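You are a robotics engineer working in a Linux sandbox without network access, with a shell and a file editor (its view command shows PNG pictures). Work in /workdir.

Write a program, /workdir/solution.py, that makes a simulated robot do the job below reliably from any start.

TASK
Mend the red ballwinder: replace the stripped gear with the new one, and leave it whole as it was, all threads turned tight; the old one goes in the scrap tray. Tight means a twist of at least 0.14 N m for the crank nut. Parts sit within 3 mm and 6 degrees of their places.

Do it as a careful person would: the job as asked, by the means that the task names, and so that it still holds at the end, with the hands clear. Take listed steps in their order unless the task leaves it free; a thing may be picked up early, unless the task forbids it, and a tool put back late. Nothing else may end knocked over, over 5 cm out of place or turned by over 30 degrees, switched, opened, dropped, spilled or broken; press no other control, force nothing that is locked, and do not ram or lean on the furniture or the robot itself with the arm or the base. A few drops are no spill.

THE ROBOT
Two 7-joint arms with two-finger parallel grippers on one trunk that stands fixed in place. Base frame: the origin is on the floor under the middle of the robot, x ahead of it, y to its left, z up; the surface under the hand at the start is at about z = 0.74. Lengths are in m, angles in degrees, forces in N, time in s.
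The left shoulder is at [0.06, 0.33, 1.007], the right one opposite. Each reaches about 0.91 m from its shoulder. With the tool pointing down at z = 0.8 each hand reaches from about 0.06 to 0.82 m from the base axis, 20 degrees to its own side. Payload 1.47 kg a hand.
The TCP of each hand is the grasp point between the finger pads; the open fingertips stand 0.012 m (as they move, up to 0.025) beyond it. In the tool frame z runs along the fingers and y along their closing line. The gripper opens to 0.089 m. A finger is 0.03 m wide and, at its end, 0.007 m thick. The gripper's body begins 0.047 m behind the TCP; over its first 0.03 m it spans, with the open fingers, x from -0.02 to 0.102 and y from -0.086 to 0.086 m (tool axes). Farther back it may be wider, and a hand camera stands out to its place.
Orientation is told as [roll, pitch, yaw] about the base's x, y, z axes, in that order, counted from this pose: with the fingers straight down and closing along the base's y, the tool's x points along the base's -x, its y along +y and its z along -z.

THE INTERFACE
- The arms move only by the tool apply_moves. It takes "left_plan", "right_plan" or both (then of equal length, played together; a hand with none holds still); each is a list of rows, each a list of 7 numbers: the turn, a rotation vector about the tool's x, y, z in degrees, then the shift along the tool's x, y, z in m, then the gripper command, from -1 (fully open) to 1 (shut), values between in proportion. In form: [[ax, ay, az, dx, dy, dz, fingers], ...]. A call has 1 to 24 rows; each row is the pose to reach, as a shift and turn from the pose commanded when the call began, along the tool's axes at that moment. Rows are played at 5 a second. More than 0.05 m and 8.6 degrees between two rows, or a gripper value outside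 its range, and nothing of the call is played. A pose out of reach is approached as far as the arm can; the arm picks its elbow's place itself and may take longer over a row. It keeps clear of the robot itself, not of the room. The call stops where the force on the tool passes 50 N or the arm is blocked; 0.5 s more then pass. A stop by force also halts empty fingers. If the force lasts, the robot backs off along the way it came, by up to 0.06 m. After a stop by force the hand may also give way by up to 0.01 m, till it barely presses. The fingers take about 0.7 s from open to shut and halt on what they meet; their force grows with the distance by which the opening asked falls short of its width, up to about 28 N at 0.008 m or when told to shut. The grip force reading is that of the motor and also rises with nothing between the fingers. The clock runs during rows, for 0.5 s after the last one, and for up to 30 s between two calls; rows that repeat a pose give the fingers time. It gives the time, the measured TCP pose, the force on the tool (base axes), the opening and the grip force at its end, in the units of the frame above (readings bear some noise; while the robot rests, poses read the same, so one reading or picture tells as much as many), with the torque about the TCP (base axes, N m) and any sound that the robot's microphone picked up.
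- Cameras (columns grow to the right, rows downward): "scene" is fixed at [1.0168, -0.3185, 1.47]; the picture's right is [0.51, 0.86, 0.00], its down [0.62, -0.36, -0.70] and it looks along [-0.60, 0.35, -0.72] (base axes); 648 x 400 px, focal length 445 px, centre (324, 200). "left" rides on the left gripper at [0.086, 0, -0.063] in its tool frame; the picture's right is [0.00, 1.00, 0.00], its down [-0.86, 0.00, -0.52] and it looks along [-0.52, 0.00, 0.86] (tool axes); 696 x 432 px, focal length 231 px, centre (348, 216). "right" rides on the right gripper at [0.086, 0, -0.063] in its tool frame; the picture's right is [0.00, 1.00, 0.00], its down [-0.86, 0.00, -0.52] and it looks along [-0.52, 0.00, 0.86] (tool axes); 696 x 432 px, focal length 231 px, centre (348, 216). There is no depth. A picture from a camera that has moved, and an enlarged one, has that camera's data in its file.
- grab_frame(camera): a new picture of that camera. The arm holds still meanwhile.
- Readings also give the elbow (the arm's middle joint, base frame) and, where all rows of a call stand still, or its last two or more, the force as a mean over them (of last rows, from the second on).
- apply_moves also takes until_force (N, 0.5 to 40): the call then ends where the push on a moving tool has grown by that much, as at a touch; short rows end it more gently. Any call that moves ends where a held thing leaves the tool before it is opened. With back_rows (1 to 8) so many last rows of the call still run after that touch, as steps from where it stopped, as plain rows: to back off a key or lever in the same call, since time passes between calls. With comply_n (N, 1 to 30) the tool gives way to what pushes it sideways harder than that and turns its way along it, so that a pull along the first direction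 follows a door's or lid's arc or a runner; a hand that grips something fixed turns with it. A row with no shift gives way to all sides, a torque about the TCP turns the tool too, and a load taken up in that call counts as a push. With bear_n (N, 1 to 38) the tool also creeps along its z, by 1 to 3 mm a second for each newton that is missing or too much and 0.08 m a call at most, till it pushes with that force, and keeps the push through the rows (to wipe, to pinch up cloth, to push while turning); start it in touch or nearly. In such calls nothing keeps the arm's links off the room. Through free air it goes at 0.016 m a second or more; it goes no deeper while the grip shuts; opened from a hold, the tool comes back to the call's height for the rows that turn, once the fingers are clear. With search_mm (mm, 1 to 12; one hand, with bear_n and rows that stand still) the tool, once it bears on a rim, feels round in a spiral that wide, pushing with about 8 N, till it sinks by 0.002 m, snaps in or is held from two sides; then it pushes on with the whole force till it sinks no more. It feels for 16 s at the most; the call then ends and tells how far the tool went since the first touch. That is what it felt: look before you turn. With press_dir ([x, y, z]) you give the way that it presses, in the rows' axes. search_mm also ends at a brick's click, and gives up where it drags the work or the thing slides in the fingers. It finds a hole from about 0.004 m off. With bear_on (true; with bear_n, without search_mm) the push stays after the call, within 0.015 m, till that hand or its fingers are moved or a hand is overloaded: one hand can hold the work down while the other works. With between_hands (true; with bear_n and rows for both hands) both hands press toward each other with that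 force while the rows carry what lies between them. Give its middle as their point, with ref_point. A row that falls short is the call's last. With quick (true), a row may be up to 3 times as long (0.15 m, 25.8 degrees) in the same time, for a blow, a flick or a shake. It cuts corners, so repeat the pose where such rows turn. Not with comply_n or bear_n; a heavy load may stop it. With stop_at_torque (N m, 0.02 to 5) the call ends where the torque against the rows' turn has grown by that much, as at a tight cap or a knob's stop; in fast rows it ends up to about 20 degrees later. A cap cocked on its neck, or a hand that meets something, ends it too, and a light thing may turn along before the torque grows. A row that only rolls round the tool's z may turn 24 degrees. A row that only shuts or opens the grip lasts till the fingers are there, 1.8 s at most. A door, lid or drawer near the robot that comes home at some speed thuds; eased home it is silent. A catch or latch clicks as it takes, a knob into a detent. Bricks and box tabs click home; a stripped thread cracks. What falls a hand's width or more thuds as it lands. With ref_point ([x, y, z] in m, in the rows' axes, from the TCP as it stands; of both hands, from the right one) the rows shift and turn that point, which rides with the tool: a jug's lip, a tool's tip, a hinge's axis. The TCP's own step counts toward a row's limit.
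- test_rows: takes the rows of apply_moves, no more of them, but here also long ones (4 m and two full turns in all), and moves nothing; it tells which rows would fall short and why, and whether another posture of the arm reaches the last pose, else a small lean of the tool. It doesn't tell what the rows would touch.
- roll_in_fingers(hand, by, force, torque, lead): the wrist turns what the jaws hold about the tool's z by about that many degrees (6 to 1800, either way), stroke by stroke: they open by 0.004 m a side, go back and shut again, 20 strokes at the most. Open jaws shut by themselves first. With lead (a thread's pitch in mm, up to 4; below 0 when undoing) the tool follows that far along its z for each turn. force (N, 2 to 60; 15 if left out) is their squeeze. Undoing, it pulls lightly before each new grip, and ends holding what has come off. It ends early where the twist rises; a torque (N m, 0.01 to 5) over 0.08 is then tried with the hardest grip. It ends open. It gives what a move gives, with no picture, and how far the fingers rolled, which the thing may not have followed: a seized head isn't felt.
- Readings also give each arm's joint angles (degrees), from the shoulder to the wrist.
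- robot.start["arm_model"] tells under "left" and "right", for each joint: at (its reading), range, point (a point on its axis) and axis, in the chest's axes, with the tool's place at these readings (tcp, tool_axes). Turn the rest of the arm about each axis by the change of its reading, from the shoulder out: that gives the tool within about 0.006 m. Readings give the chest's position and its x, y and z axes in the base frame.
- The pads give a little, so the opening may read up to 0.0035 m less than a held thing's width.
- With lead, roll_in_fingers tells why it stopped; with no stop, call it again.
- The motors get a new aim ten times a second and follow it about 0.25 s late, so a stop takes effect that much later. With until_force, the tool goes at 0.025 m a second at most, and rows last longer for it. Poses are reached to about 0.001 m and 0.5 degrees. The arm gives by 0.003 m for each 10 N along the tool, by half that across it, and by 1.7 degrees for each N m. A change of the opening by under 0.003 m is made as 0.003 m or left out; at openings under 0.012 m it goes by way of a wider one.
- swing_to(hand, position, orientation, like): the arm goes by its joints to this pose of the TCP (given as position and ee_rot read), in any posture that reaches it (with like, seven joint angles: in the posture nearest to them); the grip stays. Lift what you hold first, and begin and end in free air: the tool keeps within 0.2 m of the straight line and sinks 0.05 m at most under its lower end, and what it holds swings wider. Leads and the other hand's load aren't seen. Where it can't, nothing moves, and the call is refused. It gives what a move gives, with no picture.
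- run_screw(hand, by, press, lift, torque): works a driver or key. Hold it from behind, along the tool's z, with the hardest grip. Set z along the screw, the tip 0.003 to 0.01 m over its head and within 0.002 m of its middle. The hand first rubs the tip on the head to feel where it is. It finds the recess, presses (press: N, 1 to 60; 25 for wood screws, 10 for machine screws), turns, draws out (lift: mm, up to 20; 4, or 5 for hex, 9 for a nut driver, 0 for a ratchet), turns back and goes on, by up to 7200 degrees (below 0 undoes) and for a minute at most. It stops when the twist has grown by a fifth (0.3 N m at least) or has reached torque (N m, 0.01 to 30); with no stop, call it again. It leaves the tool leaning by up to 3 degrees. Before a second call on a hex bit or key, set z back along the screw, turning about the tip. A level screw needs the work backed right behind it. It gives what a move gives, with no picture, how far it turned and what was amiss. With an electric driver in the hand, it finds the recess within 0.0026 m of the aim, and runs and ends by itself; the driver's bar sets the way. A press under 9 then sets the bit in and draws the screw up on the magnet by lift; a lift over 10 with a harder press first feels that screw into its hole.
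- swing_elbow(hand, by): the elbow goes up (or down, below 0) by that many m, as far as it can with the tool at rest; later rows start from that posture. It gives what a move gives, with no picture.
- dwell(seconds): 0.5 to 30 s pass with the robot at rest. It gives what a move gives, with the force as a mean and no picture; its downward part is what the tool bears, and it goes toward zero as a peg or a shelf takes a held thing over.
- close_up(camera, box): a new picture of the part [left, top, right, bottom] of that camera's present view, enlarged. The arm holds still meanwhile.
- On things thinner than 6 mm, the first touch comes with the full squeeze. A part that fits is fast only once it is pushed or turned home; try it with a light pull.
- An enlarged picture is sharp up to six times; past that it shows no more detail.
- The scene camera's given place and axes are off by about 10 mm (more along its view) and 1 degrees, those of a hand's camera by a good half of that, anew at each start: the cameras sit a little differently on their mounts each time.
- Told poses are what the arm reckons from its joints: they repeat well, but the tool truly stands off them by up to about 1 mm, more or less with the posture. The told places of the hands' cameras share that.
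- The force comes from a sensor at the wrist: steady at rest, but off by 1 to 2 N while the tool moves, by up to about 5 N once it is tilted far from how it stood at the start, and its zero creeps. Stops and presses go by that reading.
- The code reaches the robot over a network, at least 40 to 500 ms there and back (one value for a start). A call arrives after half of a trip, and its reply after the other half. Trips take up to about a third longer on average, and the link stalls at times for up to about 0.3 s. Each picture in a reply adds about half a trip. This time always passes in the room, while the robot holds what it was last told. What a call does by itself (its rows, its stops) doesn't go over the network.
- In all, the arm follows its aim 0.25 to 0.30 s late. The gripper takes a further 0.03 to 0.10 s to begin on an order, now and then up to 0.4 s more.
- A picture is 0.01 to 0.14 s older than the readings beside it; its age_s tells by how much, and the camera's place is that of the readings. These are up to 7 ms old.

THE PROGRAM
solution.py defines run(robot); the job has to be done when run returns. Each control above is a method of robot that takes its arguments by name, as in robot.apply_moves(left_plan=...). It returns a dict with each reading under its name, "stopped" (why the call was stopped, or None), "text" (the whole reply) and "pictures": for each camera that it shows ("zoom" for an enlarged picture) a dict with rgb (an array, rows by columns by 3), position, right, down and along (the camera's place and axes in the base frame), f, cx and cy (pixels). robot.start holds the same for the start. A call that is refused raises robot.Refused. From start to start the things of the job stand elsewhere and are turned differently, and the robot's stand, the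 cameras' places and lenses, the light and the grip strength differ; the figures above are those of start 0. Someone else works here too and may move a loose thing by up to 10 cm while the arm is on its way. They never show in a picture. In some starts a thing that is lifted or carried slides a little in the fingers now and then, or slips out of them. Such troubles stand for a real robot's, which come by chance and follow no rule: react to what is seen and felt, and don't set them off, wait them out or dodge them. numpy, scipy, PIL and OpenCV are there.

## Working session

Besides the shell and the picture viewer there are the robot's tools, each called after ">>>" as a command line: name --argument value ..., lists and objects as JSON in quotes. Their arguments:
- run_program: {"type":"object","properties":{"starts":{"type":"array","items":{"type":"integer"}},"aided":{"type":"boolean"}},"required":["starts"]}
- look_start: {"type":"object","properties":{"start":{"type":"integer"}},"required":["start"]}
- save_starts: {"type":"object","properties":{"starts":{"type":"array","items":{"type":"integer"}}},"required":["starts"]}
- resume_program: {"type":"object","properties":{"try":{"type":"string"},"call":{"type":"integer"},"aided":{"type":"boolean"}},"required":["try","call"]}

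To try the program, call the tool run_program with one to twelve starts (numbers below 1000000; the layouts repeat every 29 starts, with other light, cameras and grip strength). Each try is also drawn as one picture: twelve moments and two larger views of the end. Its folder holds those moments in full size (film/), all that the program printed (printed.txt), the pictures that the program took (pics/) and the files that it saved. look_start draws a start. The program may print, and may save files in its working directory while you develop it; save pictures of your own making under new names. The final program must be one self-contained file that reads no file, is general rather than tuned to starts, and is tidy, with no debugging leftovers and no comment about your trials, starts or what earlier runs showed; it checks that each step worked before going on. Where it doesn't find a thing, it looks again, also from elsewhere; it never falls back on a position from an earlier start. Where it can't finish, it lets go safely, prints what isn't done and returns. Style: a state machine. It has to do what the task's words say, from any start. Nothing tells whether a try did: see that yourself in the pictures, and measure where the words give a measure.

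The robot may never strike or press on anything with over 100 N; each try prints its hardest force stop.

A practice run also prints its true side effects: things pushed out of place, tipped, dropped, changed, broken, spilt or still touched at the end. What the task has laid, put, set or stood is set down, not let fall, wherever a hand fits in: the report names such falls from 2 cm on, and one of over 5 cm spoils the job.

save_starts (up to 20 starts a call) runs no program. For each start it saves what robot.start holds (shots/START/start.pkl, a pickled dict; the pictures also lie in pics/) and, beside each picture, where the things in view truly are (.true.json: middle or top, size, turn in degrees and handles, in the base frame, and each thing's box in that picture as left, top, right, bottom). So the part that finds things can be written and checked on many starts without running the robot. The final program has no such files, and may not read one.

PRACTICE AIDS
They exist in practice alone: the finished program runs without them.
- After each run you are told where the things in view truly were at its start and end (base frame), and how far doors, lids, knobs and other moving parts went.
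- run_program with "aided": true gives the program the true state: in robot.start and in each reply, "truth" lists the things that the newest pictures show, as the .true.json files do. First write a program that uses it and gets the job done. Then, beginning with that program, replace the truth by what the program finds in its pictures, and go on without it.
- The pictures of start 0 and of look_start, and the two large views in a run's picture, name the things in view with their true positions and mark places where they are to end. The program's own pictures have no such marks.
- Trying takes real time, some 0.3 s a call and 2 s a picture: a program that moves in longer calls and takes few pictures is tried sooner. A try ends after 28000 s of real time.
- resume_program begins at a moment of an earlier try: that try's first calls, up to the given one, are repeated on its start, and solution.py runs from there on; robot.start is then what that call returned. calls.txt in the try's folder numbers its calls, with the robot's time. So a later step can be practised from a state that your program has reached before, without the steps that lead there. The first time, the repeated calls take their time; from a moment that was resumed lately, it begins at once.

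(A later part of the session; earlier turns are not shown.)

```bash
cd /workdir && cat src/c_arm.py src/d_bench.py
```

```text
# ---------------------------------------------------------------- arms

FULL_OPENING = 0.0888
UPPER_ARM, FOREARM, WRIST_OFFSET, WRIST_TO_TCP = 0.2977, 0.3512, 0.076, 0.2468
UPPER_ARM_BEND, FOREARM_BEND = 10.16, 12.77
PICTURE = np.array([696, 432])


class Link:
    """The robot and its newest readings."""

    def __init__(self, robot):
        self.robot, self.readings = robot, robot.start

    def call(self, control, **arguments):
        try:
            reply = getattr(self.robot, control)(**arguments)
        except self.robot.Refused as refusal:
            raise Setback(f"{control} was refused: {refusal}") from None
        if "left_position" in reply:
            self.readings = reply
        return reply


class Arm:
    """One arm. Its poses are those of the hand: level when the fingers point straight down."""

    def __init__(self, link, side):
        self.link, self.side, self.sign = link, side, 1 if side == "left" else -1
        start = link.readings
        chest = Pose(start["chest position"], np.array(start["chest axes"]).T)
        self.shoulder = chest @ [0.06, 0.33 * self.sign, 0]
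        self.aim = self.pose
        self.fingers = -1.0
        picture = start["pictures"][side]
        self.focal, self.told_mount = picture["f"], self.pose.inverse @ told_camera(picture)
        self.mount, self.calibrated = Pose(), False

    def reading(self, name):
        return self.link.readings[f"{self.side}_{name}"]

    @property
    def pose(self):
        return Pose(self.reading("position"), Rotation.from_euler("xyz", self.reading("ee_rot"), True).as_matrix())

    @property
    def opening(self):
        return float(self.reading("gripper_width"))

    def spare_reach(self, hand):
        x, y, z = (hand @ [0, 0, WRIST_TO_TCP] - self.shoulder) @ hand.R
        return UPPER_ARM + FOREARM - np.hypot(np.hypot(x, y) - WRIST_OFFSET, z)

    def wrist_angle(self, hand):
        """How far the hand is rolled, 0 to 360; the wrist can't pass the ends."""
        return -bearing((hand @ [0, 0, WRIST_TO_TCP] - self.shoulder) @ hand.R) % 360

    def strain(self, hand):
        """How awkward a pose is for this arm; endless if it can't take it."""
        spare, rolled = self.spare_reach(hand), abs(self.wrist_angle(hand) - 180)
        if spare < 0.003 or rolled > 168:
            return np.inf
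        return hand.tilt / 20 + max(0, 0.03 - spare) * 60 + (max(0, rolled - 125) / 30) ** 2

    def outward(self, point):
        return bearing(point - self.shoulder)

    def viewpoint(self, point, distance, wrist_angle):
        """A pose that points at `point`, leaning outward only as far as the reach asks."""
        outward = self.outward(point)
        for lean in range(0, 50, 3):
            R = turn(*(lean * heading(outward - 90))) @ turn(z=outward + wrist_angle)
            hand = Pose(point + distance * R[:, 2], R)
            if self.spare_reach(hand) > 0.015:
                return hand
        raise Setback(f"too far for the {self.side} hand to look at")

    def between(self, start, goal, step, turn_step=8.0):
        """Poses from start (left out) to goal, rolling the way that the wrist allows."""
        (yaw0, lean0), (yaw1, lean1) = yaw_and_lean(start.R), yaw_and_lean(goal.R)
        roll = wrap(yaw1 - yaw0)
        if abs(roll) > 30:
            joint = 180 + self.sign * self.reading("joint angles")[6]
            begin = joint + wrap(self.wrist_angle(start) - joint) if start is self.aim else self.wrist_angle(start)
            allowed = self.wrist_angle(goal) - begin + self.outward(goal.p) - self.outward(start.p)
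            roll = allowed + wrap(roll - allowed)
        count = np.ceil(max(np.linalg.norm(goal.p - start.p) / step,
                            np.hypot(roll, np.linalg.norm(lean1 - lean0)) / turn_step, 1))
        return [Pose(start.p + (goal.p - start.p) * f, turn(*(lean0 + (lean1 - lean0) * f)) @ turn(z=yaw0 + roll * f))
                for f in np.arange(1, count + 1) / count]

    def play(self, poses, **options):
        """Runs through poses; gives the reason if the robot stopped on the way."""
        for first in range(0, len(poses), 24):
            part = poses[first:first + 24]
            moves = [self.aim.inverse @ pose for pose in part]
            rows = [[*(TOOL_DOWN @ turn_vector(m.R)).tolist(), *(TOOL_DOWN @ m.p).tolist(), self.fingers]
                    for m in moves]
            stopped = self.link.call("apply_moves", **{f"{self.side}_plan": rows}, **options)["stopped"]
            shift, angle = self.pose.gap(part[-1])
            if not stopped and (shift > 0.008 or angle > 4):
                stopped = "the hand fell short"
            self.aim = self.pose if stopped else part[-1]
            if stopped:
                return stopped
        return None

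    def move(self, *goals, step=0.025):
        poses = [self.aim]
        for goal in goals:
            poses += self.between(poses[-1], goal, step)
        stopped = self.play(poses[1:])
        if stopped:
            raise Setback(f"the {self.side} hand was stopped: {stopped}")

    def feel(self, goal, force, step):
        """Goes toward goal; True if it touched something first."""
        return self.play(self.between(self.aim, goal, step), until_force=force) is not None

    def settle(self, goal, point=(0, 0, -0.025)):
        """Takes out what the joints' friction leaves of the way to goal, judged at a point of the hand."""
        for attempt in range(8):
            now = self.pose
            miss, angle = goal @ point - now @ point, now.gap(goal)[1]
            if np.hypot(*miss[:2]) < (0.3 + 0.04 * attempt) * MM and abs(miss[2]) < 0.8 * MM and angle < 1:
                break
            R = turn(*(0.5 * turn_vector(goal.R @ now.R.T))) @ self.aim.R if angle > 0.7 else self.aim.R
            self.play([Pose(self.aim @ point + 0.8 * miss - R @ point, R)])

    def set_opening(self, opening):
        self.fingers = float(np.clip(1 - 2 * opening / FULL_OPENING, -1, 1))
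        self.play([self.aim])

    def swing(self, position, yaw):
        """Goes to a level pose by the joints, with the elbow straight above the arm's line."""
        hand = Pose(position, turn(z=yaw))
        wrist = hand @ [0, 0, WRIST_TO_TCP] - self.shoulder
        out = np.hypot(*wrist[:2]) - WRIST_OFFSET
        a, b, d = UPPER_ARM, FOREARM, min(np.hypot(out, wrist[2]), UPPER_ARM + FOREARM - 1e-4)
        shoulder = np.degrees(np.arctan2(out, wrist[2]) - np.arccos((a * a + d * d - b * b) / (2 * a * d)))
        elbow = np.degrees(np.arccos((d * d - a * a - b * b) / (2 * a * b)))
        shoulder, elbow = shoulder - UPPER_ARM_BEND, elbow + UPPER_ARM_BEND + FOREARM_BEND
        joints = [-self.sign * self.outward(hand.p), shoulder, 0, elbow, 0, 180 - shoulder - elbow,
                  self.sign * (self.wrist_angle(hand) - 180)]
        stopped = self.link.call("swing_to", hand=self.side, position=hand.p.tolist(),
                                 orientation=[0, 0, float(wrap(yaw))], like=[float(q) for q in joints])["stopped"]
        self.aim = self.pose
        if stopped:
            raise Setback(f"the {self.side} arm was stopped: {stopped}")

    def roll(self, **arguments):
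        """Turns the thing between the fingers, stroke by stroke."""
        reply = self.link.call("roll_in_fingers", hand=self.side, **arguments)
        self.aim = self.pose
        self.fingers = 1.0 if self.reading("grasp_force") > 5 else 1 - 2 * self.opening / FULL_OPENING
        return reply["stopped"] or ""

    def camera(self, hand):
        return hand @ self.told_mount @ self.mount

    def view(self, point=None, radius=None):
        """The whole picture, or a close-up of the ball of `radius` round `point`."""
        fingers = hand_shape(round(self.opening, 3), False), self.pose
        if point is None:
            return View(self.link.call("grab_frame", camera=self.side)["pictures"][self.side], self.mount, fingers)
        seen = self.camera(self.pose).inverse @ point
        depth = max(seen[2], 0.02)
        half = PICTURE / PICTURE[1] * np.clip(self.focal * radius * np.linalg.norm(seen) / depth ** 2, 36, 216)
        middle = np.clip(PICTURE / 2 + self.focal * seen[:2] / depth, half, PICTURE - half)
        box = np.rint([*(middle - half), *(middle + half)]).astype(int).tolist()
        return View(self.link.call("close_up", camera=self.side, box=box)["pictures"]["zoom"], self.mount, fingers)


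# ---------------------------------------------------------------- the things on the bench

def rests(height, yaw_step, yaw_range, lean=0.0):
    """Ways to lie: the origin's height over the table, and the turns to try there."""
    return height, [turn(z=yaw) @ turn(x=lean) for yaw in np.arange(0, yaw_range, yaw_step)]


def leaning_rests(height, lean, yaws):
    return height, [turn(*(lean * heading(way))) @ turn(z=yaw) for way in range(0, 360, 30) for yaw in yaws]


@dataclass(frozen=True)
class Kind:
    shape: Shape
    middle: tuple           # of a ball that holds it
    radius: float
    rests: tuple
    spread: tuple = LOOSE
    lookalikes: tuple = ()  # yaws at which most of its edges fit as well
    seat: float = 0.0       # height on the winder
    seat_yaws: tuple = (0,)
    width: float = 0.0      # between the fingers
    tips: tuple = ()        # where the middle of the fingertips goes
    grip_yaws: tuple = ()
    pitches: tuple = (0,)
    entry: float = SPINDLE_TOP  # height at which it begins to fit closely
    rest: Pose = Pose()     # how it lies on the table

    def grips(self):
        """Ways to hold it: (its pose in the hand's frame, how poor a grip that is)."""
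        for (rank, yaw), pitch in itertools.product(enumerate(self.grip_yaws), self.pitches):
            tips = Pose(self.tips + 0.015 * abs(np.sin(np.radians(pitch))) * UP, turn(z=yaw) @ turn(y=pitch))
            second_best = rank if len(self.grip_yaws) == 2 else 0
            yield (tips @ Pose(fingertip(self.width) * UP)).inverse, (pitch / 8) ** 2 + second_best


ANY_YAW = tuple(range(0, 360, 15))
GEAR = Kind(gear_shape(), (0, 0, 0.014), 0.03, (rests(0.005, 5, 15), leaning_rests(0.008, 18, (0, 5, 10))),
            lookalikes=(15, 30, 45), seat=0.023, seat_yaws=tuple(range(0, 360, 60)),
            width=0.024, tips=(0, 0, 0.0125), grip_yaws=ANY_YAW, pitches=(0, -6, 6, -12, 12, -18, 18))
KINDS = {
    "winder": Kind(winder_shape(), (0.012, 0, 0.045), 0.06, (rests(0, 4, 360),), UPRIGHT),
    "tray": Kind(tray_shape(), (0, 0, 0.015), 0.065, (rests(0, 5, 90),), ON_TABLE),
    "board": Kind(board_shape(), (0, 0, 0.01), 0.07, (rests(0, 5, 90),), ON_TABLE),
    "old gear": GEAR,
    "new gear": GEAR,
    "guard": Kind(guard_shape(), (0.01, 0, 0.006), 0.06, (rests(0, 4, 360),),
                  seat=0.036, width=0.054, tips=(0.01, 0, 0.0012), grip_yaws=(0, 180), entry=0.047),
    "crank": Kind(crank_shape(), (0, -0.016, 0.018), 0.042, (rests(0.0037, 6, 360, 13.5),),
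                  seat=0.046, width=0.032, tips=(0, 0, 0.003), grip_yaws=(-90, 90), pitches=(0, -6, 6, -12, 12),
                  entry=0.066, rest=Pose(0.0037 * UP, turn(x=13.5))),
    "nut": Kind(nut_shape(), (0, 0, 0.009), 0.018, (rests(0, 360, 360),), (20, 20, 20, 15, 15, 0.001),
                seat=0.0628, seat_yaws=ANY_YAW, width=0.026, tips=(0, 0, 0.0047), grip_yaws=ANY_YAW),
}
FINISHED_STACK = ["new gear", "guard", "crank", "nut"]
TRAY_FLOOR = 0.004
THREAD_LENGTH = 0.0075
GOOD_MATCH, SURE_MATCH = 0.5, 0.68


def has_its_colour(view, name, pose):
    """The winder is red, the new gear grey and the old one brown."""
    if name == "winder":
        hue, saturation, _ = view.colours(pose @ at_height([(x, y) for x in range(-45, 60, 8) for y in (-38, 38)], 20))
        return np.mean((np.abs(wrap(hue)) < 20) & (saturation > 0.2)) > 0.2
    if KINDS[name] is GEAR:
        return (np.median(view.colours(pose @ at_height(circle(17, 16), 10))[1]) < 0.4) == (name == "new gear")
    return True


def shows_peg(view, board):
    """The board has a wooden peg in the middle of its blue mat; the tray is of one colour."""
    peg, mat = (np.median(view.sample(view.project(board @ at_height(circle(radius, 12), z))[None])[0], axis=0) + 5
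                for radius, z in ((1.5, 21), (22, 8)))
    return peg[0] / peg[2] > 1.3 * mat[0] / mat[2]


class Relief:
    """A map of the highest point at each place, with things grown by a margin."""

    CELL, CORNER, SIZE = 0.002, np.array([0.0, -0.9]), np.array([600, 900])

    def __init__(self, things, margin):
        heights = np.full(self.SIZE[::-1], TABLE, np.float32)
        solids = [pose @ corners for shape, pose in things for corners, _, _ in shape.solids]
        for corners in sorted(solids, key=lambda c: c[:, 2].max()):
            cv2.fillConvexPoly(heights, cv2.convexHull(self.cells(corners)), float(corners[:, 2].max()))
        for shape, pose in things:
            np.maximum.at(heights, tuple(self.cells(pose @ shape.points).T[::-1]), (pose @ shape.points)[:, 2])
        across = 2 * round(margin / self.CELL) + 1
        self.heights = cv2.dilate(heights, cv2.getStructuringElement(cv2.MORPH_ELLIPSE, (across, across)))

    @classmethod
    def cells(cls, points):
        return np.clip(np.rint((points[:, :2] - cls.CORNER) / cls.CELL), 0, cls.SIZE - 1).astype(np.int32)

    def headroom(self, points):
        columns, rows = self.cells(points).T
        return (points[:, 2] - self.heights[rows, columns]).min()


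class Bench:
    """Where everything was last seen. The stack lists what is on the spindle, lowest first."""

    def __init__(self):
        self.pose = {"winder": Pose()}
        self.stack = ["old gear", "guard", "crank", "nut"]
        self.pose.update({name: self.seat(name) for name in self.stack})
        self.bare = np.zeros(Relief.SIZE[::-1], bool)

    def seat(self, name):
        return self.pose["winder"] @ Pose(KINDS[name].seat * UP)

    def off_seat(self, name):
        """A part's pose as seen from its seat."""
        return self.seat(name).inverse @ self.pose[name]

    def is_seated(self, name):
        off = self.off_seat(name)
        height = THREAD_LENGTH + 0.002 if name == "nut" else 0.003 if name == "crank" else 0.0015
        yaw = min(abs(wrap(off.yaw - allowed)) for allowed in KINDS[name].seat_yaws)
        return (np.hypot(*off.p[:2]) < 0.0025 and off.p[2] < height and off.tilt < (9 if name == "crank" else 4)
                and (name == "nut" or yaw < 12))

    def is_scrapped(self):
        if "old gear" in self.stack or not {"old gear", "tray"} <= set(self.pose):
            return False
        x, y, z = self.pose["tray"].inverse @ (self.pose["old gear"] @ GEAR.middle)
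        return max(abs(x), abs(y)) < 0.03 and z < 0.033

    def members(self, name):
        return [name, *self.stack] if name == "winder" else [name]

    def group(self, name):
        if name != "winder":
            return [(KINDS[name].shape, Pose())]
        return [(KINDS[n].shape, self.pose[name].inverse @ self.pose[n]) for n in self.members(name)]

    def things(self, without=()):
        return [(KINDS[name].shape, pose) for name, pose in self.pose.items() if name not in without]

    def note(self, name, pose):
        """Records where a thing is; the stack goes with the winder."""
        if name == "winder":
            motion = pose @ self.pose[name].inverse
            self.pose.update({n: motion @ self.pose[n] for n in self.stack})
        self.pose[name] = pose

    def note_bare_table(self, view):
        """Marks the places that look like the plain table top in this picture."""
        x, y = (np.indices(Relief.SIZE[::-1])[::-1].T * Relief.CELL + Relief.CORNER).T
        image, seen = view.from_above(x, y, TABLE)
        image = cv2.GaussianBlur(image, (0, 0), 1.5) + 10
        tint = image / image.sum(2, keepdims=True)
        near = seen & (np.hypot(x - self.pose["winder"].p[0], y - self.pose["winder"].p[1]) < 0.3)
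        if near.any():
            rough = np.abs(np.log(image / cv2.GaussianBlur(image, (0, 0), 5))).max(2) > 0.1
            self.bare |= seen & ~rough & (np.linalg.norm(tint - np.median(tint[near], 0), axis=2) < 0.06)

    def free_spots(self, name, near):
        """Places on the table with room for a part and the fingers, the best first."""
        room = KINDS[name].radius + 0.025
        taken = Relief(self.things(without=[name]), room).heights > TABLE + MM
        across = round(2 * room / Relief.CELL)
        clutter = 1 - cv2.blur(self.bare.astype(np.float32), (across, across))
        spots = np.array([(x, y, TABLE) for x in np.arange(0.36, 0.76, 0.02) for y in np.arange(-0.4, 0.41, 0.02)])
        columns, rows = Relief.cells(spots).T
        cost = np.linalg.norm((spots - near)[:, :2], axis=1) + 2 * clutter[rows, columns]
        return [spots[i] for i in np.argsort(cost) if not taken[rows[i], columns[i]]]
```

```bash
cd /workdir && cat src/e_job.py
```

```text
# ---------------------------------------------------------------- hands and eyes at the bench

SURVEY_PLACES = ((0.50, 0.17), (0.55, 0.40), (0.40, 0.05), (0.62, 0.20))
SURVEY_HEIGHT = 1.02
SWING_HEIGHT = 0.96
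SIDE_ROOM = 0.012
HOVER = 0.05


class Worker:
    """Moves the hands about the bench and finds things on it. One hand works at a time."""

    def __init__(self, robot):
        link = Link(robot)
        self.arms = [Arm(link, "left"), Arm(link, "right")]
        self.bench = Bench()
        self.arms_out = list(self.arms)
        self.part = None    # the name of the part in hand, or next to be taken
        self.held = None    # its pose in the hand's frame while it is held

    # -- moving

    def nearest_arms(self, point):
        return sorted(self.arms, key=lambda arm: np.linalg.norm(point - arm.shoulder))

    def withdraw(self, arm):
        """Takes a hand up and out of the way."""
        if arm.pose.p[2] < SWING_HEIGHT - 0.01:
            self.travel(arm, self.overhead(arm, arm.pose))
        place = arm.shoulder + [0.32, 0.03 * arm.sign, 0.07]
        arm.swing(place, arm.outward(place) + 50 * arm.sign)
        self.arms_out.remove(arm)

    @staticmethod
    def overhead(arm, hand):
        """A level pose high over this one, drawn in as far as the reach asks."""
        place = np.array([*hand.p[:2], max(SWING_HEIGHT, hand.p[2])])
        while arm.spare_reach(Pose(place)) < 0.025:
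            place -= 0.005 * heading(arm.outward(place))
        return Pose(place, turn(z=arm.outward(place) + np.clip(arm.wrist_angle(hand), 20, 340)))

    def go(self, arm, goal):
        """Makes this the working hand and takes it to goal."""
        for other in [a for a in self.arms_out if a is not arm]:
            self.withdraw(other)
        self.arm = arm
        if arm not in self.arms_out:
            self.arms_out.append(arm)
            above = self.overhead(arm, goal)
            arm.swing(above.p, above.yaw)
        self.travel(arm, goal)

    def outline(self, opening, held=None):
        """Points all over the gripper and the part in it, in the hand's frame."""
        body = hand_shape(round(opening, 3), True).surface
        return np.vstack([body, held @ KINDS[self.part].shape.surface]) if held else body

    def travel(self, arm, goal):
        """Goes over everything on the bench: high with an empty hand, low with a part."""
        ground = Relief(self.bench.things(), 0.01)
        body = self.outline(arm.opening, self.held)
        start, way = arm.aim, (goal.p - arm.aim.p) * [1, 1, 0]
        floors = (0.0,) if np.linalg.norm(way) < 0.05 else (0.03,) if self.held else (0.125, 0.085, 0.035)
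        for floor in floors:
            routes = [self.route(arm, start, goal, aside * heading(bearing(way) + 90), body, ground, TABLE + floor)
                      for aside in (0, 0.06, -0.06, 0.12, -0.12, 0.18, -0.18)]
            routes = [route for route in routes if route]
            if routes:
                return arm.move(*min(routes, key=self.route_cost), step=0.025 if self.held else 0.035)
        raise Setback(f"no clear way for the {arm.side} hand")

    @staticmethod
    def route_cost(route):
        steps = np.diff([pose.p for pose in route], axis=0)
        return np.linalg.norm(steps * [1, 1, 2], axis=1).sum()

    @staticmethod
    def route(arm, start, goal, aside, body, ground, floor):
        line = [start, *arm.between(start, goal, 0.022 if not aside.any() else 0.012)]
        bulge = np.sin(np.linspace(0, np.pi, len(line)))
        line = [pose.shifted(aside * k) for pose, k in zip(line, bulge)]
        lowest = []
        for pose in line:
            points = pose @ body
            lowest.append(pose.p[2] + max(0.004 - ground.headroom(points), floor - points[:, 2].min()))
        lowest = np.maximum(lowest, min(start.p[2], goal.p[2]))
        padded = np.pad(lowest, 1, "edge")
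        lowest = np.max([padded[:-2], lowest, padded[2:]], axis=0)
        heights = np.minimum(np.maximum.accumulate(lowest), np.maximum.accumulate(lowest[::-1])[::-1])
        path = [Pose([*pose.p[:2], z], pose.R) for pose, z in zip(line, heights)]
        if all(arm.spare_reach(pose) > 0 for pose in path[1:-1] + path[:1] * (len(path) > 2) + path[-1:]):
            return [path[0], *path, path[-1], goal] if len(path) > 2 else [*path, goal]
        return None

    # -- seeing

    def in_the_way(self, without):
        things = self.bench.things(without)
        return things + [(KINDS[self.part].shape, self.arm.pose @ self.held)] if self.held else things

    def recognise(self, view, name, near):
        """Fits a thing in a close-up, round the pose `near`; gives (match, pose)."""
        kind, group = KINDS[name], self.bench.group(name)
        others = self.in_the_way(self.bench.members(name))
        floor, doubt = (TABLE, 0.004) if self.arm.calibrated else (near.p[2], 0.02)
        match, pose = view.fit(group, near, kind.spread, others)
        if match < SURE_MATCH:
            guesses = [near]
            for height, turns in kind.rests:
                centre = np.array([*near.p[:2], floor + height])
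                guesses += view.search(group, centre, 0.012 + doubt, turns, kind.radius / 35, 2)
            match, pose = view.best_fit(group, guesses, kind.spread, others)
        if kind.lookalikes:
            twins = [pose @ Pose(R=turn(z=yaw)) for yaw in (0, *kind.lookalikes)]
            match, pose = view.best_fit(group, twins, kind.spread, others, 1.5)
        lowest = (pose @ kind.shape.surface)[:, 2].min() - floor
        return match * (-doubt < lowest < (doubt if name == "winder" else 0.06)), pose

    def see(self, name):
        """Measures a thing from where the hand is; False if it isn't where it was."""
        name = "winder" if name in self.bench.stack else name
        kind, pose = KINDS[name], self.bench.pose[name]
        view = self.arm.view(pose @ kind.middle, kind.radius + 0.008)
        match, pose = self.recognise(view, name, pose)
        if match < GOOD_MATCH:
            return False
        self.bench.note(name, pose)
        return self.see_stack(view) if name == "winder" else True

    def see_stack(self, view):
        """Measures the winder's fixed parts, then each loose one that shows."""
        bench = self.bench
        _, pose = view.fit([(KINDS["winder"].shape, Pose())], bench.pose["winder"],
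                           (0.1, 0.1, 0.03, 0.01, 0.01, 0.1), self.in_the_way(["winder"]), 0.5)
        bench.pose["winder"] = pose
        for name in bench.stack[::-1][:2]:
            last, seat = bench.pose[name], bench.seat(name)
            guesses = [last, seat, last.shifted(0.002 * UP), last.shifted(-0.002 * UP)]
            if name == "crank":
                guesses += [seat @ Pose(R=turn(z=yaw)) @ Pose((0, 0.001, 0.0012), turn(x=6)) for yaw in (-4, 0, 4)]
            spread = KINDS[name].spread if name == bench.stack[-1] or name == "crank" else (0.1,) * 5 + (1,)
            match, pose = view.best_fit(bench.group(name), guesses, spread, self.in_the_way([name]), 1.5)
            if match > GOOD_MATCH - 0.1:
                bench.pose[name] = pose
            elif name == bench.stack[-1] and not self.held:
                return False
        return True

    def see_held(self):
        """Measures how the part lies in the fingers."""
        arm, kind = self.arm, KINDS[self.part]
        self.check_grip()
        hand = arm.pose
        view = arm.view(hand @ self.held @ kind.middle, kind.radius + 0.004)
        pivot = Pose(self.held @ kind.tips + 0.005 * UP)
        guesses = [hand @ pivot @ Pose.step([x, 0, z, 0, pitch, 0]) @ pivot.inverse @ self.held
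                   for x in (0, -3, 3) for z in (0, -3, -6) for pitch in (0, -7, 7, -14, 14)]
        match, pose = view.best_fit(self.bench.group(self.part), guesses, kind.spread)
        if match < GOOD_MATCH:
            raise Setback(f"can't make out the {self.part} in the hand")
        self.held = hand.inverse @ pose

    def check_grip(self):
        if self.arm.opening < KINDS[self.part].width - 0.008:
            raise Setback(f"the {self.part} slipped out of the fingers")

    def lookout(self, name, near):
        """A pose close to `near` from which the camera sees a thing past the part in hand."""
        arm, kind, bench = self.arm, KINDS[name], self.bench
        marks = bench.pose[name] @ kind.shape.points
        weights = np.exp(-np.linalg.norm(marks - near @ self.held.p, axis=1) / 0.025)
        ground, body = Relief(bench.things(), 0.005), self.outline(arm.opening, self.held)
        best, best_score = near, -np.inf
        for way, distance in itertools.product(range(0, 360, 45), (0.015, 0.03, 0.045, 0.06)):
            hand = near.shifted(distance * heading(near.yaw + way))
            if arm.spare_reach(hand) > 0.003 and ground.headroom(hand @ body) > 0.003:
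                camera = arm.camera(hand)
                x, y, z = (camera.inverse @ marks).T
                seen = (np.abs([x, y]).T * arm.focal < z[:, None] * PICTURE * 0.45).all(1)
                for shape, pose in [(hand_shape(round(arm.opening, 3), False), hand), *bench.things(),
                                    (KINDS[self.part].shape, hand @ self.held)]:
                    seen[seen] = ~shape.hides(pose.inverse @ marks[seen], pose.inverse @ camera.p)
                score = weights[seen].sum() / weights.sum() - 2 * distance
                if score > best_score:
                    best, best_score = hand, score
        return best

    def tray_or_board(self, view, near):
        match, board = self.recognise(view, "board", near)
        return "board" if match + 0.15 * shows_peg(view, board) > self.recognise(view, "tray", near)[0] else "tray"

    def spot(self, name, around, half, view):
        """Searches the whole picture for a thing, and checks the likeliest places in close-ups."""
        kind, group = KINDS[name], self.bench.group(name)
        guesses = []
        for height, turns in kind.rests:
            guesses += view.search(group, np.array([*around[:2], TABLE + height]), half, turns, kind.radius / 22, 6)
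        fits = sorted((view.fit(group, guess, kind.spread, slack=4) for guess in guesses), key=lambda f: -f[0])
        tried = []
        for match, pose in fits:
            if len(tried) == 3 or match < 0.35:
                break
            if has_its_colour(view, name, pose) and all(np.linalg.norm(pose.p - p) > 0.02 for p in tried):
                tried.append(pose.p)
                close_up = self.arm.view(pose @ kind.middle, kind.radius + 0.015)
                match, pose = self.recognise(close_up, name, pose)
                mistaken = name in ("tray", "board") and self.tray_or_board(close_up, pose) != name
                if match > GOOD_MATCH and has_its_colour(close_up, name, pose) and not mistaken:
                    self.bench.note(name, pose)
                    return True
        return False

    def find(self, name, near=None, arms=None):
        """Looks for a thing round `near`, then over the whole table from several places."""
        arms = [self.arm] if self.held else arms or self.arms
        lookouts = []
        if near is not None:
            near = np.array([*near[:2], TABLE])
            arm = min(arms, key=lambda a: np.linalg.norm(near - a.shoulder) - 0.1 * (a in self.arms_out))
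            angle = np.clip(arm.wrist_angle(arm.pose), 40, 320)
            lookouts += [(arm, arm.viewpoint(near, 0.22, a), near, 0.17)
                         for a in (angle, angle + (130 if angle < 180 else -130))]
        for place, arm in itertools.product(SURVEY_PLACES, arms):
            hand = self.survey_pose(arm, place)
            lookouts.append((arm, hand, hand.p + [0.1, 0, 0], 0.3))
        for arm, hand, around, half in lookouts:
            self.go(arm, hand)
            if self.spot(name, around, half, arm.view()):
                return
        raise Setback(f"can't find the {name}")

    @staticmethod
    def survey_pose(arm, place):
        place = np.array([place[0], place[1] * arm.sign, SURVEY_HEIGHT])
        return Pose(place, turn(z=arm.outward(place) + 180 - 160 * arm.sign))

    def calibrate_camera(self, arm):
        """Finds how the camera truly sits on its hand, from four views of the winder."""
        bench, group, sightings = self.bench, self.bench.group("winder"), []
        middle = bench.pose["winder"] @ KINDS["winder"].middle
        aside = heading(arm.outward(middle) + 90)
        for angle, shift, distance in ((40, 0.04, 0.15), (130, -0.03, 0.125), (220, 0.03, 0.14), (310, -0.04, 0.125)):
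            self.go(arm, arm.viewpoint(middle + shift * aside, distance, angle * arm.sign))
            view = arm.view(middle, 0.075)
            match, pose = self.recognise(view, "winder", bench.pose["winder"])
            if match < GOOD_MATCH:
                raise Setback("the winder isn't where it was")
            _, pose = view.fit(group, pose, LOOSE, slack=1)
            sightings.append((view, *view.edges(group, pose)[:2]))
        mount, winder, error = solve_mount(sightings, pose)
        if error > 0.8 * MM:
            raise Setback("the views of the winder don't agree")
        arm.mount, arm.calibrated = mount, True
        bench.note("winder", winder)
```

```bash
cd /workdir && cat src/f_run.py; cat dev/trace.py dev/tv.py dev/ed.py build.sh
```

```text
# ---------------------------------------------------------------- the job

PITCH = 1.25
TIGHT = 0.22
ON_THE_AXIS = 1.2 * MM
MOST_SETBACKS = 14
MOST_STEPS = 120


class State(enum.Enum):
    SURVEY = enum.auto()
    SEARCH = enum.auto()
    CHOOSE = enum.auto()
    UNSCREW = enum.auto()
    PICK = enum.auto()
    PUT_DOWN = enum.auto()
    FIT = enum.auto()
    TIGHTEN = enum.auto()
    INSPECT = enum.auto()
    RECOVER = enum.auto()
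    GIVE_UP = enum.auto()
    DONE = enum.auto()


class Job(Worker):
    """The state machine: each state is the method of its name and returns the next state."""

    def __init__(self, robot):
        super().__init__(robot)
        self.nut_is_tight = False
        self.setbacks = 0
        self.lost = {"new gear": None, "tray": None}    # things to look for, and where they were last

    def work(self):
        state = State.SURVEY
        for step in itertools.count():
            if state is State.DONE:
                return
            if step == MOST_STEPS:
                state = State.GIVE_UP
            try:
                state = getattr(self, state.name.lower())()
            except Setback as setback:
                print(f"{state.name}: {setback}")
                state = State.DONE if state is State.GIVE_UP else State.RECOVER

    # -- planning

    def destination(self):
        """Where the part goes next: the tray, the spindle or the table."""
        below = [name for name in self.bench.stack if name != self.part]
        if self.part == "old gear":
            return "tray"
        if below + [self.part] == FINISHED_STACK[:len(below) + 1] and all(map(self.bench.is_seated, below)):
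            return "winder"
        return "table"

    def placements(self, destination):
        """Poses that the part may be put in, each with a cost."""
        bench, kind = self.bench, KINDS[self.part]
        if destination == "winder":
            return [(bench.seat(self.part) @ Pose(R=turn(z=yaw)), 0) for yaw in kind.seat_yaws]
        if destination == "tray":
            spots = [bench.pose["tray"] @ [x, y, TRAY_FLOOR] for x in (0, -0.01, 0.01) for y in (0, -0.01, 0.01)]
        else:
            near = bench.pose["winder"].p * [1, 0.5, 1] - [0.13, 0, 0]
            spots = [spot for spot in bench.free_spots(self.part, near)
                     if all(arm.spare_reach(Pose(spot + 0.08 * UP)) > 0.02 for arm in self.arms)][:30]
        yaw = (bench.pose.get(self.part) or self.arm.pose @ self.held).yaw
        return [(Pose(spot, turn(z=yaw + extra)) @ kind.rest, rank / 10 + abs(extra) / 200)
                for rank, spot in enumerate(spots) for extra in range(-180, 180, 30)]

    def best_placement(self, arm, held, placements, ground):
        """The cheapest hand pose that puts the part, held like this, in one of its places."""
        body, options = self.outline(KINDS[self.part].width + SIDE_ROOM), []
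        for pose, cost in placements:
            hand = pose @ held.inverse
            options.append((cost + max(arm.strain(hand), arm.strain(hand.shifted(0.06 * UP))), hand))
        for cost, hand in sorted(options, key=lambda option: option[0]):
            if cost < np.inf and ground.headroom(hand @ body) > 0:
                return cost, hand
        return np.inf, None

    def plan_grip(self, arms):
        """The arm and the grip that serve both to take the part and to put it where it goes."""
        bench, kind = self.bench, KINDS[self.part]
        ground = Relief(bench.things(without=[self.part]), 0.002)
        body, options = self.outline(kind.width + SIDE_ROOM), []
        for arm, (held, poorness) in itertools.product(arms, kind.grips()):
            hand = bench.pose[self.part] @ held.inverse
            roll = abs(arm.wrist_angle(hand) - arm.wrist_angle(arm.pose)) if arm in self.arms_out else 200
            strain = max(arm.strain(hand), arm.strain(hand.shifted(0.06 * UP)))
            options.append((poorness + strain + roll / 300, arm, held, hand))
        options.sort(key=lambda option: option[0])
        for destination in (self.destination(), "table"):
            placements, best = self.placements(destination), (np.inf, None, None)
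            for cost, arm, held, hand in options:
                if cost < best[0] and ground.headroom(hand @ body) > 0:
                    total = cost + self.best_placement(arm, held, placements, ground)[0]
                    best = min(best, (total, arm, held), key=lambda option: option[0])
                    if destination == "table" and best[1]:
                        break
            if best[1]:
                return best[1:]
        raise Setback(f"no way to grip the {self.part}")

    def plan_placement(self, destination):
        ground = Relief(self.bench.things(), 0.002)
        return self.best_placement(self.arm, self.held, self.placements(destination), ground)[1]

    # -- shared steps

    def look_at(self, name):
        """Measures a thing from where the hand is, and reports it lost if it isn't there."""
        if not self.see(name):
            name = "winder" if name in self.bench.stack else name
            self.lost[name] = self.bench.pose[name].p
            raise Setback(f"the {name} isn't where it was")

    def straddle(self):
        """Brings open fingers down on both sides of the part; gives the planned grip."""
        bench, kind = self.bench, KINDS[self.part]
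        arm, held = self.plan_grip(self.arms)
        for _ in range(4):
            planned = bench.pose[self.part] @ held.inverse
            self.go(arm, planned @ Pose(HOVER * UP))
            arm.set_opening(kind.width + SIDE_ROOM)
            self.look_at(self.part)
            arm, held = self.plan_grip(self.arms)
            hand = bench.pose[self.part] @ held.inverse
            shift, angle = hand.gap(planned)
            if arm is self.arm and shift < 0.012 and angle < 20:
                break
        else:
            raise Setback(f"the {self.part} is somewhere else at each look")
        arm.move(hand @ Pose(0.03 * UP))
        if arm.feel(hand, 5, 0.003) and arm.pose.gap(hand)[0] > 0.002:
            raise Setback(f"the fingers met something on the way to the {self.part}")
        arm.settle(hand)
        return held

    def take(self, held):
        """Books the part as being in the hand."""
        self.held = held
        del self.bench.pose[self.part]
        if self.part in self.bench.stack:
            self.bench.stack.remove(self.part)

    def release(self, on_spindle=False):
        """Opens the fingers and books the part as lying where they left it."""
        pose = self.arm.pose @ self.held
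        self.arm.set_opening(KINDS[self.part].width + SIDE_ROOM)
        self.book(pose, on_spindle)

    def book(self, pose, on_spindle):
        self.bench.pose[self.part], self.held = pose, None
        if on_spindle:
            self.bench.stack.append(self.part)

    def back_off(self):
        self.arm.move(self.arm.aim @ Pose(HOVER * UP), step=0.012)

    def lift_off_spindle(self):
        """Draws the held part straight up until it is clear of the spindle."""
        arm, winder = self.arm, self.bench.pose["winder"]
        part = arm.pose @ self.held
        if np.linalg.norm((part.p - winder.p)[:2]) > 0.02 or part.p[2] > TABLE + SPINDLE_TOP + 0.005:
            return
        upright = Pose([*(part.p[:2] if self.part == "guard" else winder.p[:2]), part.p[2] + 0.004], turn(z=part.yaw))
        clear = Pose([*upright.p[:2], TABLE + SPINDLE_TOP + 0.008], upright.R)
        for goal in (upright, clear) if self.part == "crank" else (part.shifted((clear.p - part.p) * UP),):
            touched = arm.feel(goal @ self.held.inverse, 10, 0.004)
            self.check_grip()
            if touched:
                raise Setback(f"the {self.part} binds on the spindle")

    def lower(self, hand, near):
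        """Lowers the held part, slowly for the last stretch; gives how far above `hand` it stopped."""
        arm = self.arm
        if not arm.feel(hand.shifted(near * UP), 4, 0.003):
            arm.feel(hand.shifted(-0.003 * UP), 3, 0.001)
        self.check_grip()
        return arm.pose.p[2] - hand.p[2]

    def centre_on_nut(self):
        """Levels the open hand round the nut, on the spindle's axis."""
        self.look_at("winder")
        kind, winder = KINDS["nut"], self.bench.pose["winder"]
        height = self.bench.pose["nut"].p[2] + kind.tips[2] + fingertip(kind.width)
        hand = Pose([*winder.p[:2], height], turn(z=self.arm.pose.yaw))
        if self.arm.pose.gap(hand)[0] > 0.005:
            raise Setback("the winder has moved under the hand")
        self.arm.settle(hand)

    def roll_nut(self, by, torque):
        """Turns the nut with the wrist and books how far it should have gone; gives the reason for a stop."""
        before = self.arm.pose.p[2]
        stopped = self.arm.roll(by=by, force=22, lead=float(np.copysign(PITCH, by)), torque=torque)
        self.bench.pose["nut"] = self.bench.pose["nut"].shifted((self.arm.pose.p[2] - before) * UP)
        return stopped

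    def nut_height(self):
        return self.bench.off_seat("nut").p[2]

    # -- states

    def survey(self):
        """Calibrates each camera on the winder and looks over its side of the table."""
        bench = self.bench
        for arm in [arm for arm in self.arms if not arm.calibrated]:
            self.find("winder", bench.pose["winder"].p if bench.pose["winder"].p.any() else None, [arm])
            self.calibrate_camera(arm)
            self.go(arm, self.survey_pose(arm, SURVEY_PLACES[0]))
            view = arm.view()
            bench.note_bare_table(view)
            for name in ("new gear", "board", "tray"):
                if name not in bench.pose and self.spot(name, arm.pose.p + [0.15, 0.12 * arm.sign, 0], 0.25, view):
                    self.lost.pop(name, None)
        return State.SEARCH

    def search(self):
        """Finds the things whose place isn't known."""
        for name, near in list(self.lost.items()):
            self.find(name, near)
            del self.lost[name]
        return State.CHOOSE

    def choose(self):
        """Decides on the next step from what is in the hand and on the spindle."""
        bench, stack = self.bench, self.bench.stack
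        if self.held:
            return State.FIT if self.destination() == "winder" else State.PUT_DOWN
        if stack != FINISHED_STACK[:len(stack)] or not all(map(bench.is_seated, stack)):
            self.part, self.nut_is_tight = stack[-1], False
            return State.UNSCREW if self.part == "nut" else State.PICK
        if not bench.is_scrapped():
            self.part = "old gear"
            return State.PICK
        if stack != FINISHED_STACK:
            self.part = FINISHED_STACK[len(stack)]
            return State.PICK
        if not self.nut_is_tight:
            self.part = "nut"
            self.straddle()
            return State.TIGHTEN
        return State.INSPECT

    def unscrew(self):
        held = self.straddle()
        for by in (-40, -800, -800, -800, -500, -500):
            self.centre_on_nut()
            if "come off" in self.roll_nut(by, 0.5):
                self.take(held)
                self.see_held()
                self.lift_off_spindle()
                return State.CHOOSE
        raise Setback("the nut doesn't come off")

    def pick(self):
        held = self.straddle()
        arm, kind = self.arm, KINDS[self.part]
        arm.set_opening(0)
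        if not -0.004 < arm.opening - kind.width < 0.002:
            arm.set_opening(kind.width + SIDE_ROOM)
            raise Setback(f"the fingers didn't close on the {self.part}")
        was_on_spindle = self.part in self.bench.stack
        self.take(held)
        if was_on_spindle:
            self.see_held()
            self.lift_off_spindle()
        else:
            arm.move(arm.aim.shifted(0.025 * UP), step=0.008)
        self.see_held()
        return State.CHOOSE

    def put_down(self, destination=None):
        """Sets the held part down in the tray or on a free spot of the table."""
        destination = destination or self.destination()
        hand = self.plan_placement(destination)
        if hand and destination == "tray":
            self.go(self.arm, self.lookout("tray", hand.shifted(0.045 * UP)))
            self.look_at("tray")
            hand = self.plan_placement("tray")
        if not hand:
            destination, hand = "table", self.plan_placement("table")
        if not hand:
            raise Setback(f"no room to put down the {self.part}")
        place = hand @ self.held
        self.go(self.arm, hand.shifted(0.02 * UP))
        self.see_held()
        hand = place @ self.held.inverse
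        self.arm.move(hand.shifted(0.015 * UP))
        if self.lower(hand, 0.005) > 0.005:
            self.bench.bare[Relief.cells(place @ KINDS[self.part].shape.surface).T[::-1].tolist()] = False
            raise Setback(f"something is in the way of the {self.part}")
        self.release()
        self.back_off()
        self.look_at(self.part)
        return State.CHOOSE

    def fit(self):
        """Lowers the held part onto the spindle."""
        arm, kind = self.arm, KINDS[self.part]
        clear = (SPINDLE_TOP + 0.007 - kind.seat) * UP
        hand = self.plan_placement("winder")
        if hand:
            self.go(arm, self.lookout("winder", hand.shifted(clear)))
            self.look_at("winder")
            if self.destination() != "winder":
                return State.CHOOSE
            planned, hand = hand, self.plan_placement("winder")
            if hand and planned.gap(hand)[0] > 0.02:
                return State.FIT
        if hand:
            self.go(arm, hand.shifted(clear))
            self.see_held()
            hand = self.plan_placement("winder")
        off_axis = self.part == "nut" and (self.held.tilt > 3 or np.hypot(*self.held.p[:2]) > ON_THE_AXIS)
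        if not hand or off_axis:
            return self.put_down("table")
        arm.move(hand.shifted(clear))
        entry = hand.shifted((kind.entry + 0.002 - kind.seat) * UP)
        if self.part == "nut":
            hand = hand.shifted(THREAD_LENGTH * UP)
        if arm.feel(entry, 4, 0.003):
            raise Setback(f"the {self.part} met something over the spindle")
        arm.settle(entry)
        if self.lower(hand, 0.003) > 0.002:
            raise Setback(f"the {self.part} doesn't go down on the spindle")
        if self.part == "nut":
            self.book(arm.pose @ self.held, True)
            self.roll_nut(360, TIGHT)
            return State.TIGHTEN
        self.release(True)
        self.back_off()
        self.look_at("winder")
        return State.CHOOSE

    def tighten(self):
        """Runs the nut down its thread until the twist rises with the nut on its seat."""
        for _ in range(8):
            self.centre_on_nut()
            by = np.clip(self.nut_height() / MM / PITCH * 360 + 100, 140, 860)
            if "twist" in self.roll_nut(float(by), TIGHT):
                self.look_at("winder")
                self.nut_is_tight = self.nut_height() < 0.0012
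                self.back_off()
                return State.CHOOSE
        raise Setback("the nut doesn't get tight")

    def inspect(self):
        """Looks at the finished winder and at the tray, then takes the hands away."""
        for name in ("winder", "tray"):
            middle = self.bench.pose[name] @ KINDS[name].middle
            arm = self.arm if self.arm.spare_reach(Pose(middle + 0.1 * UP)) > 0 else self.nearest_arms(middle)[0]
            self.go(arm, arm.viewpoint(middle, 0.13, np.clip(arm.wrist_angle(arm.pose), 40, 320)))
            self.look_at(name)
        self.look_at("old gear")
        if self.left_to_do():
            return State.CHOOSE
        self.withdraw(self.arm)
        print("Done: the new gear is in, the nut is tight and the old gear is in the tray.")
        return State.DONE

    def recover(self):
        """Gets the hand clear and takes stock after a setback."""
        self.setbacks += 1
        if self.setbacks > MOST_SETBACKS:
            return State.GIVE_UP
        arm = self.arm
        if self.held and arm.opening < KINDS[self.part].width - 0.008:
            self.lost[self.part] = (arm.pose @ self.held).p
            self.held = None
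        if self.held:
            self.lift_off_spindle()
        else:
            arm.set_opening(max(arm.opening, KINDS[self.part or "nut"].width + SIDE_ROOM))
        if arm.pose.p[2] < TABLE + 0.11:
            arm.move(arm.aim.shifted(0.02 * UP), step=0.008)
        return State.SURVEY

    def give_up(self):
        print("Not done:", "; ".join(self.left_to_do()) or "the last check")
        if self.held:
            self.put_down("table")
        for arm in list(self.arms_out):
            self.withdraw(arm)
        return State.DONE

    def left_to_do(self):
        bench = self.bench
        missing = [f"the {name} isn't fitted" for name in FINISHED_STACK
                   if name not in bench.stack or not bench.is_seated(name)]
        return missing + ["the nut isn't tight"] * (not self.nut_is_tight) + [
            "the old gear isn't in the tray"] * (not bench.is_scrapped())


def run(robot):
    Job(robot).work()


# ================= development trace (not part of the final program)
import pickle, time, traceback, builtins
_log = open('my_log.txt', 'w'); _n = [0]; _job = [None]
def _fmt(p):
    if p is None: return 'None'
    y, l = yaw_and_lean(p.R)
    return '[%.1f %.1f %.1f] yaw %.1f lean (%.1f %.1f)' % (*(p.p * 1000), y, l[0], l[1])
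def L(*a):
    t = _job[0].arms[0].link.readings['time_s'] if _job[0] else 0
    _log.write('%7.1f ' % t + ' '.join(_fmt(x) if isinstance(x, Pose) else ('%.3f' % x if isinstance(x, (float, np.floating)) else str(x)) for x in a) + '\n'); _log.flush()
def _wrap(cls, name, before=None, after=None):
    f = cls.__dict__[name]
    def g(self, *a, **k):
        if before: before(self, *a, **k)
        r = f(self, *a, **k)
        if after: after(self, r, *a, **k)
        return r
    setattr(cls, name, g)
def _save(self, v, *a):
    _n[0] += 1; v.tag = '%03d' % _n[0]; j = _job[0]
    P = dict(v.picture); rgb = P.pop('rgb'); cv2.imwrite('my_%s.jpg' % v.tag, rgb[:, :, ::-1], [cv2.IMWRITE_JPEG_QUALITY, 97])
    T = lambda p: None if p is None else (p.p, p.R)
    pickle.dump(dict(P=P, mount=T(self.mount), hand=T(self.pose), opening=self.opening, side=self.side, part=j.part, held=T(j.held), calibrated=self.calibrated,
                     poses={k: T(p) for k, p in j.bench.pose.items()}, stack=list(j.bench.stack), truth=_truth[0]), open('my_%s.pkl' % v.tag, 'wb'))
    L('   pic', v.tag, self.side, self.pose)
    for t in _truth[0] or []:
        if 'centre' in t and t.get('yaw') is not None and TRUTH_LOG: L('        true', t['name'], t['centre'], t.get('yaw'), t.get('tilt'))
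TRUTH_LOG = False
_truth = [None]
_wrap(View, '__init__', after=lambda s, r, picture, *a: setattr(s, 'picture', picture))
_wrap(Arm, 'view', after=_save)
def _call(self, r, control, **k):
    if 'truth' in r: _truth[0] = r['truth']
    if control in ('grab_frame', 'close_up'): return
    side = k.get('hand') or ('left' if 'left_plan' in k else 'right'); arm = _job[0].arms[side == 'right']
    extra = [x for x in r['text'].split('\n') if not x.startswith(('left', 'right', 'chest', 'time_s', 'truth'))]
    L('      ', control[:5], side[0], len(k.get(side + '_plan', [])), {a: b for a, b in k.items() if 'plan' not in a and a not in ('hand', 'like', 'position', 'orientation')} or '', arm.pose, 'w %.1f' % (arm.opening * 1000),
      'F', arm.reading('wrist_force'), 'Tz', arm.reading('wrist_torque')[2], 'q', [int(q) for q in arm.reading('joint angles')], ' | '.join(extra)[:170])
_wrap(Link, 'call', after=_call)
_wrap(Worker, 'recognise', after=lambda s, r, v, name, *a: L('   recognise', name, r[0], r[1]))
_wrap(Worker, 'see_held', after=lambda s, r: L('   held', s.part, s.held))
def _stack(s, r, v):
    L('   stack', r, s.bench.pose['winder'])
    for n in s.bench.stack[::-1][:2]: L('        ', n, s.bench.off_seat(n), s.bench.is_seated(n))
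_wrap(Worker, 'see_stack', after=_stack)
_wrap(Worker, 'calibrate_camera', after=lambda s, r, arm: L('   mount', arm.side, (arm.mount.p * 1000).round(2), turn_vector(arm.mount.R).round(2), s.bench.pose['winder']))
_sm = solve_mount
def solve_mount(*a):
    r = _sm(*a); L('   mount error mm', r[2] * 1000); return r
_bf = View.best_fit
def _best(self, group, guesses, *a, **k):
    r = _bf(self, group, guesses, *a, **k)
    nm = [n for n, kd in KINDS.items() if kd.shape is group[0][0]][-1]
    L('     fit', getattr(self, 'tag', ''), nm, len(guesses), r[0]); return r
View.best_fit = _best
_wrap(Job, 'plan_grip', after=lambda s, r, *a: L('   grip', r[0].side, r[1], '->', s.destination()))
for _s in State:
    if _s.name.lower() in Job.__dict__:
        _wrap(Job, _s.name.lower(), before=lambda s, *a, _s=_s: L('==', _s.name, s.part, s.bench.stack, 'real %.0f cpu %.0f' % (time.time() - _t0, time.process_time() - _c0)))
def print(*a):
    L('!!', *a); builtins.print('%.0f' % _job[0].arms[0].link.readings['time_s'], *a)
_t0, _c0 = time.time(), time.process_time()
def run(robot):
    _job[0] = Job(robot)
    try:
        _job[0].work()
    except Exception:
        L(traceback.format_exc()); builtins.print(traceback.format_exc()[-900:])
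    L('end real %.0f cpu %.0f' % (time.time() - _t0, time.process_time() - _c0))
import sys,pickle,glob,time,json
sys.path.insert(0,'/workdir'); from mont import mont
exec(compile(''.join(open(f).read() for f in sorted(glob.glob('/workdir/src/*.py'))),'src','exec'))
np.set_printoptions(precision=4,suppress=True,linewidth=170)
def fmt(p):
    y,l=yaw_and_lean(p.R); return '[%.1f %.1f %.1f] yaw %.1f lean (%.1f %.1f)'%(*(p.p*1000),y,l[0],l[1])
def load(f,mount=Pose(),width=None,tool=None):
    P=pickle.load(open(f,'rb')); w=P.get('width',width or .0888)
    tool=Pose(P['tool'][0],P['tool'][1]@TOOL_DOWN) if 'tool' in P else tool or Pose([0,0,5])
    v=View(P,mount,(hand_shape(round(w,3),False),tool)); v.P=P; v.name='/'.join(f.split('/')[-2:]).replace('my_','').replace('.pkl','')
    v.T={t['name']:t for t in (P.get('truth') or []) if 'centre' in t}
    return v
def shot(run,n):
    """a picture saved by trace.py: (view, record, bench)"""
    f='/workdir/runs/%s/my_%03d'%(run,n); d=pickle.load(open(f+'.pkl','rb')); P=dict(d['P']); P['rgb']=cv2.imread(f+'.jpg')[:,:,::-1].copy()
    v=View(P,Pose(*d['mount']),(hand_shape(round(d['opening'],3),False),Pose(*d['hand']))); v.P=P; v.name='%s/%d'%(run,n)
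    v.T={t['name']:t for t in (d.get('truth') or []) if 'centre' in t}
    b=Bench(); b.pose={k:Pose(*p) for k,p in d['poses'].items()}; b.stack=d['stack']
    return v,d,b
def draw(v,group,pose,others=(),sc=1,im=None,txt=''):
    if im is None: im=cv2.resize(v.P['rgb'][:,:,::-1].copy(),None,fx=sc,fy=sc,interpolation=cv2.INTER_CUBIC)
    X,u,n=v.edges(group,pose,others)
    if len(X):
        off,w=v.nearest_edges(u,n,3)
        for q,o,ww in zip(u,off,w):
            cv2.circle(im,tuple(((q*sc-.5)*16).astype(int).tolist()),14,(0,255,0) if ww>.3 and abs(o)<1 else (255,0,255) if ww>.3 else (255,128,0),-1,cv2.LINE_AA,4)
    cv2.putText(im,v.name+' '+txt,(3,14),0,.5,(0,255,0),1)
    return im
def sub(f,a,b):
    f='/workdir/src/'+{'a':'a_geo','b':'b_vis','c':'c_arm','d':'d_bench','e':'e_job','f':'f_run'}.get(f,f)+'.py'
    s=open(f).read(); assert s.count(a)==1,(f,s.count(a),a); open(f,'w').write(s.replace(a,b))
def between(f,a,b,new):
    """replaces from the start of a up to (not including) b"""
    f='/workdir/src/'+{'a':'a_geo','b':'b_vis','c':'c_arm','d':'d_bench','e':'e_job','f':'f_run'}.get(f,f)+'.py'
    s=open(f).read(); assert s.count(a)==1,(f,s.count(a),a); i=s.index(a); j=s.index(b,i+1) if b else len(s); open(f,'w').write(s[:i]+new+s[j:])
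#!/bin/bash
# build.sh [dev file ...]: joins the sources into solution.py
cd /workdir; cat src/*.py "$@" > solution.py; python3 -m py_compile solution.py && wc -l solution.py
```

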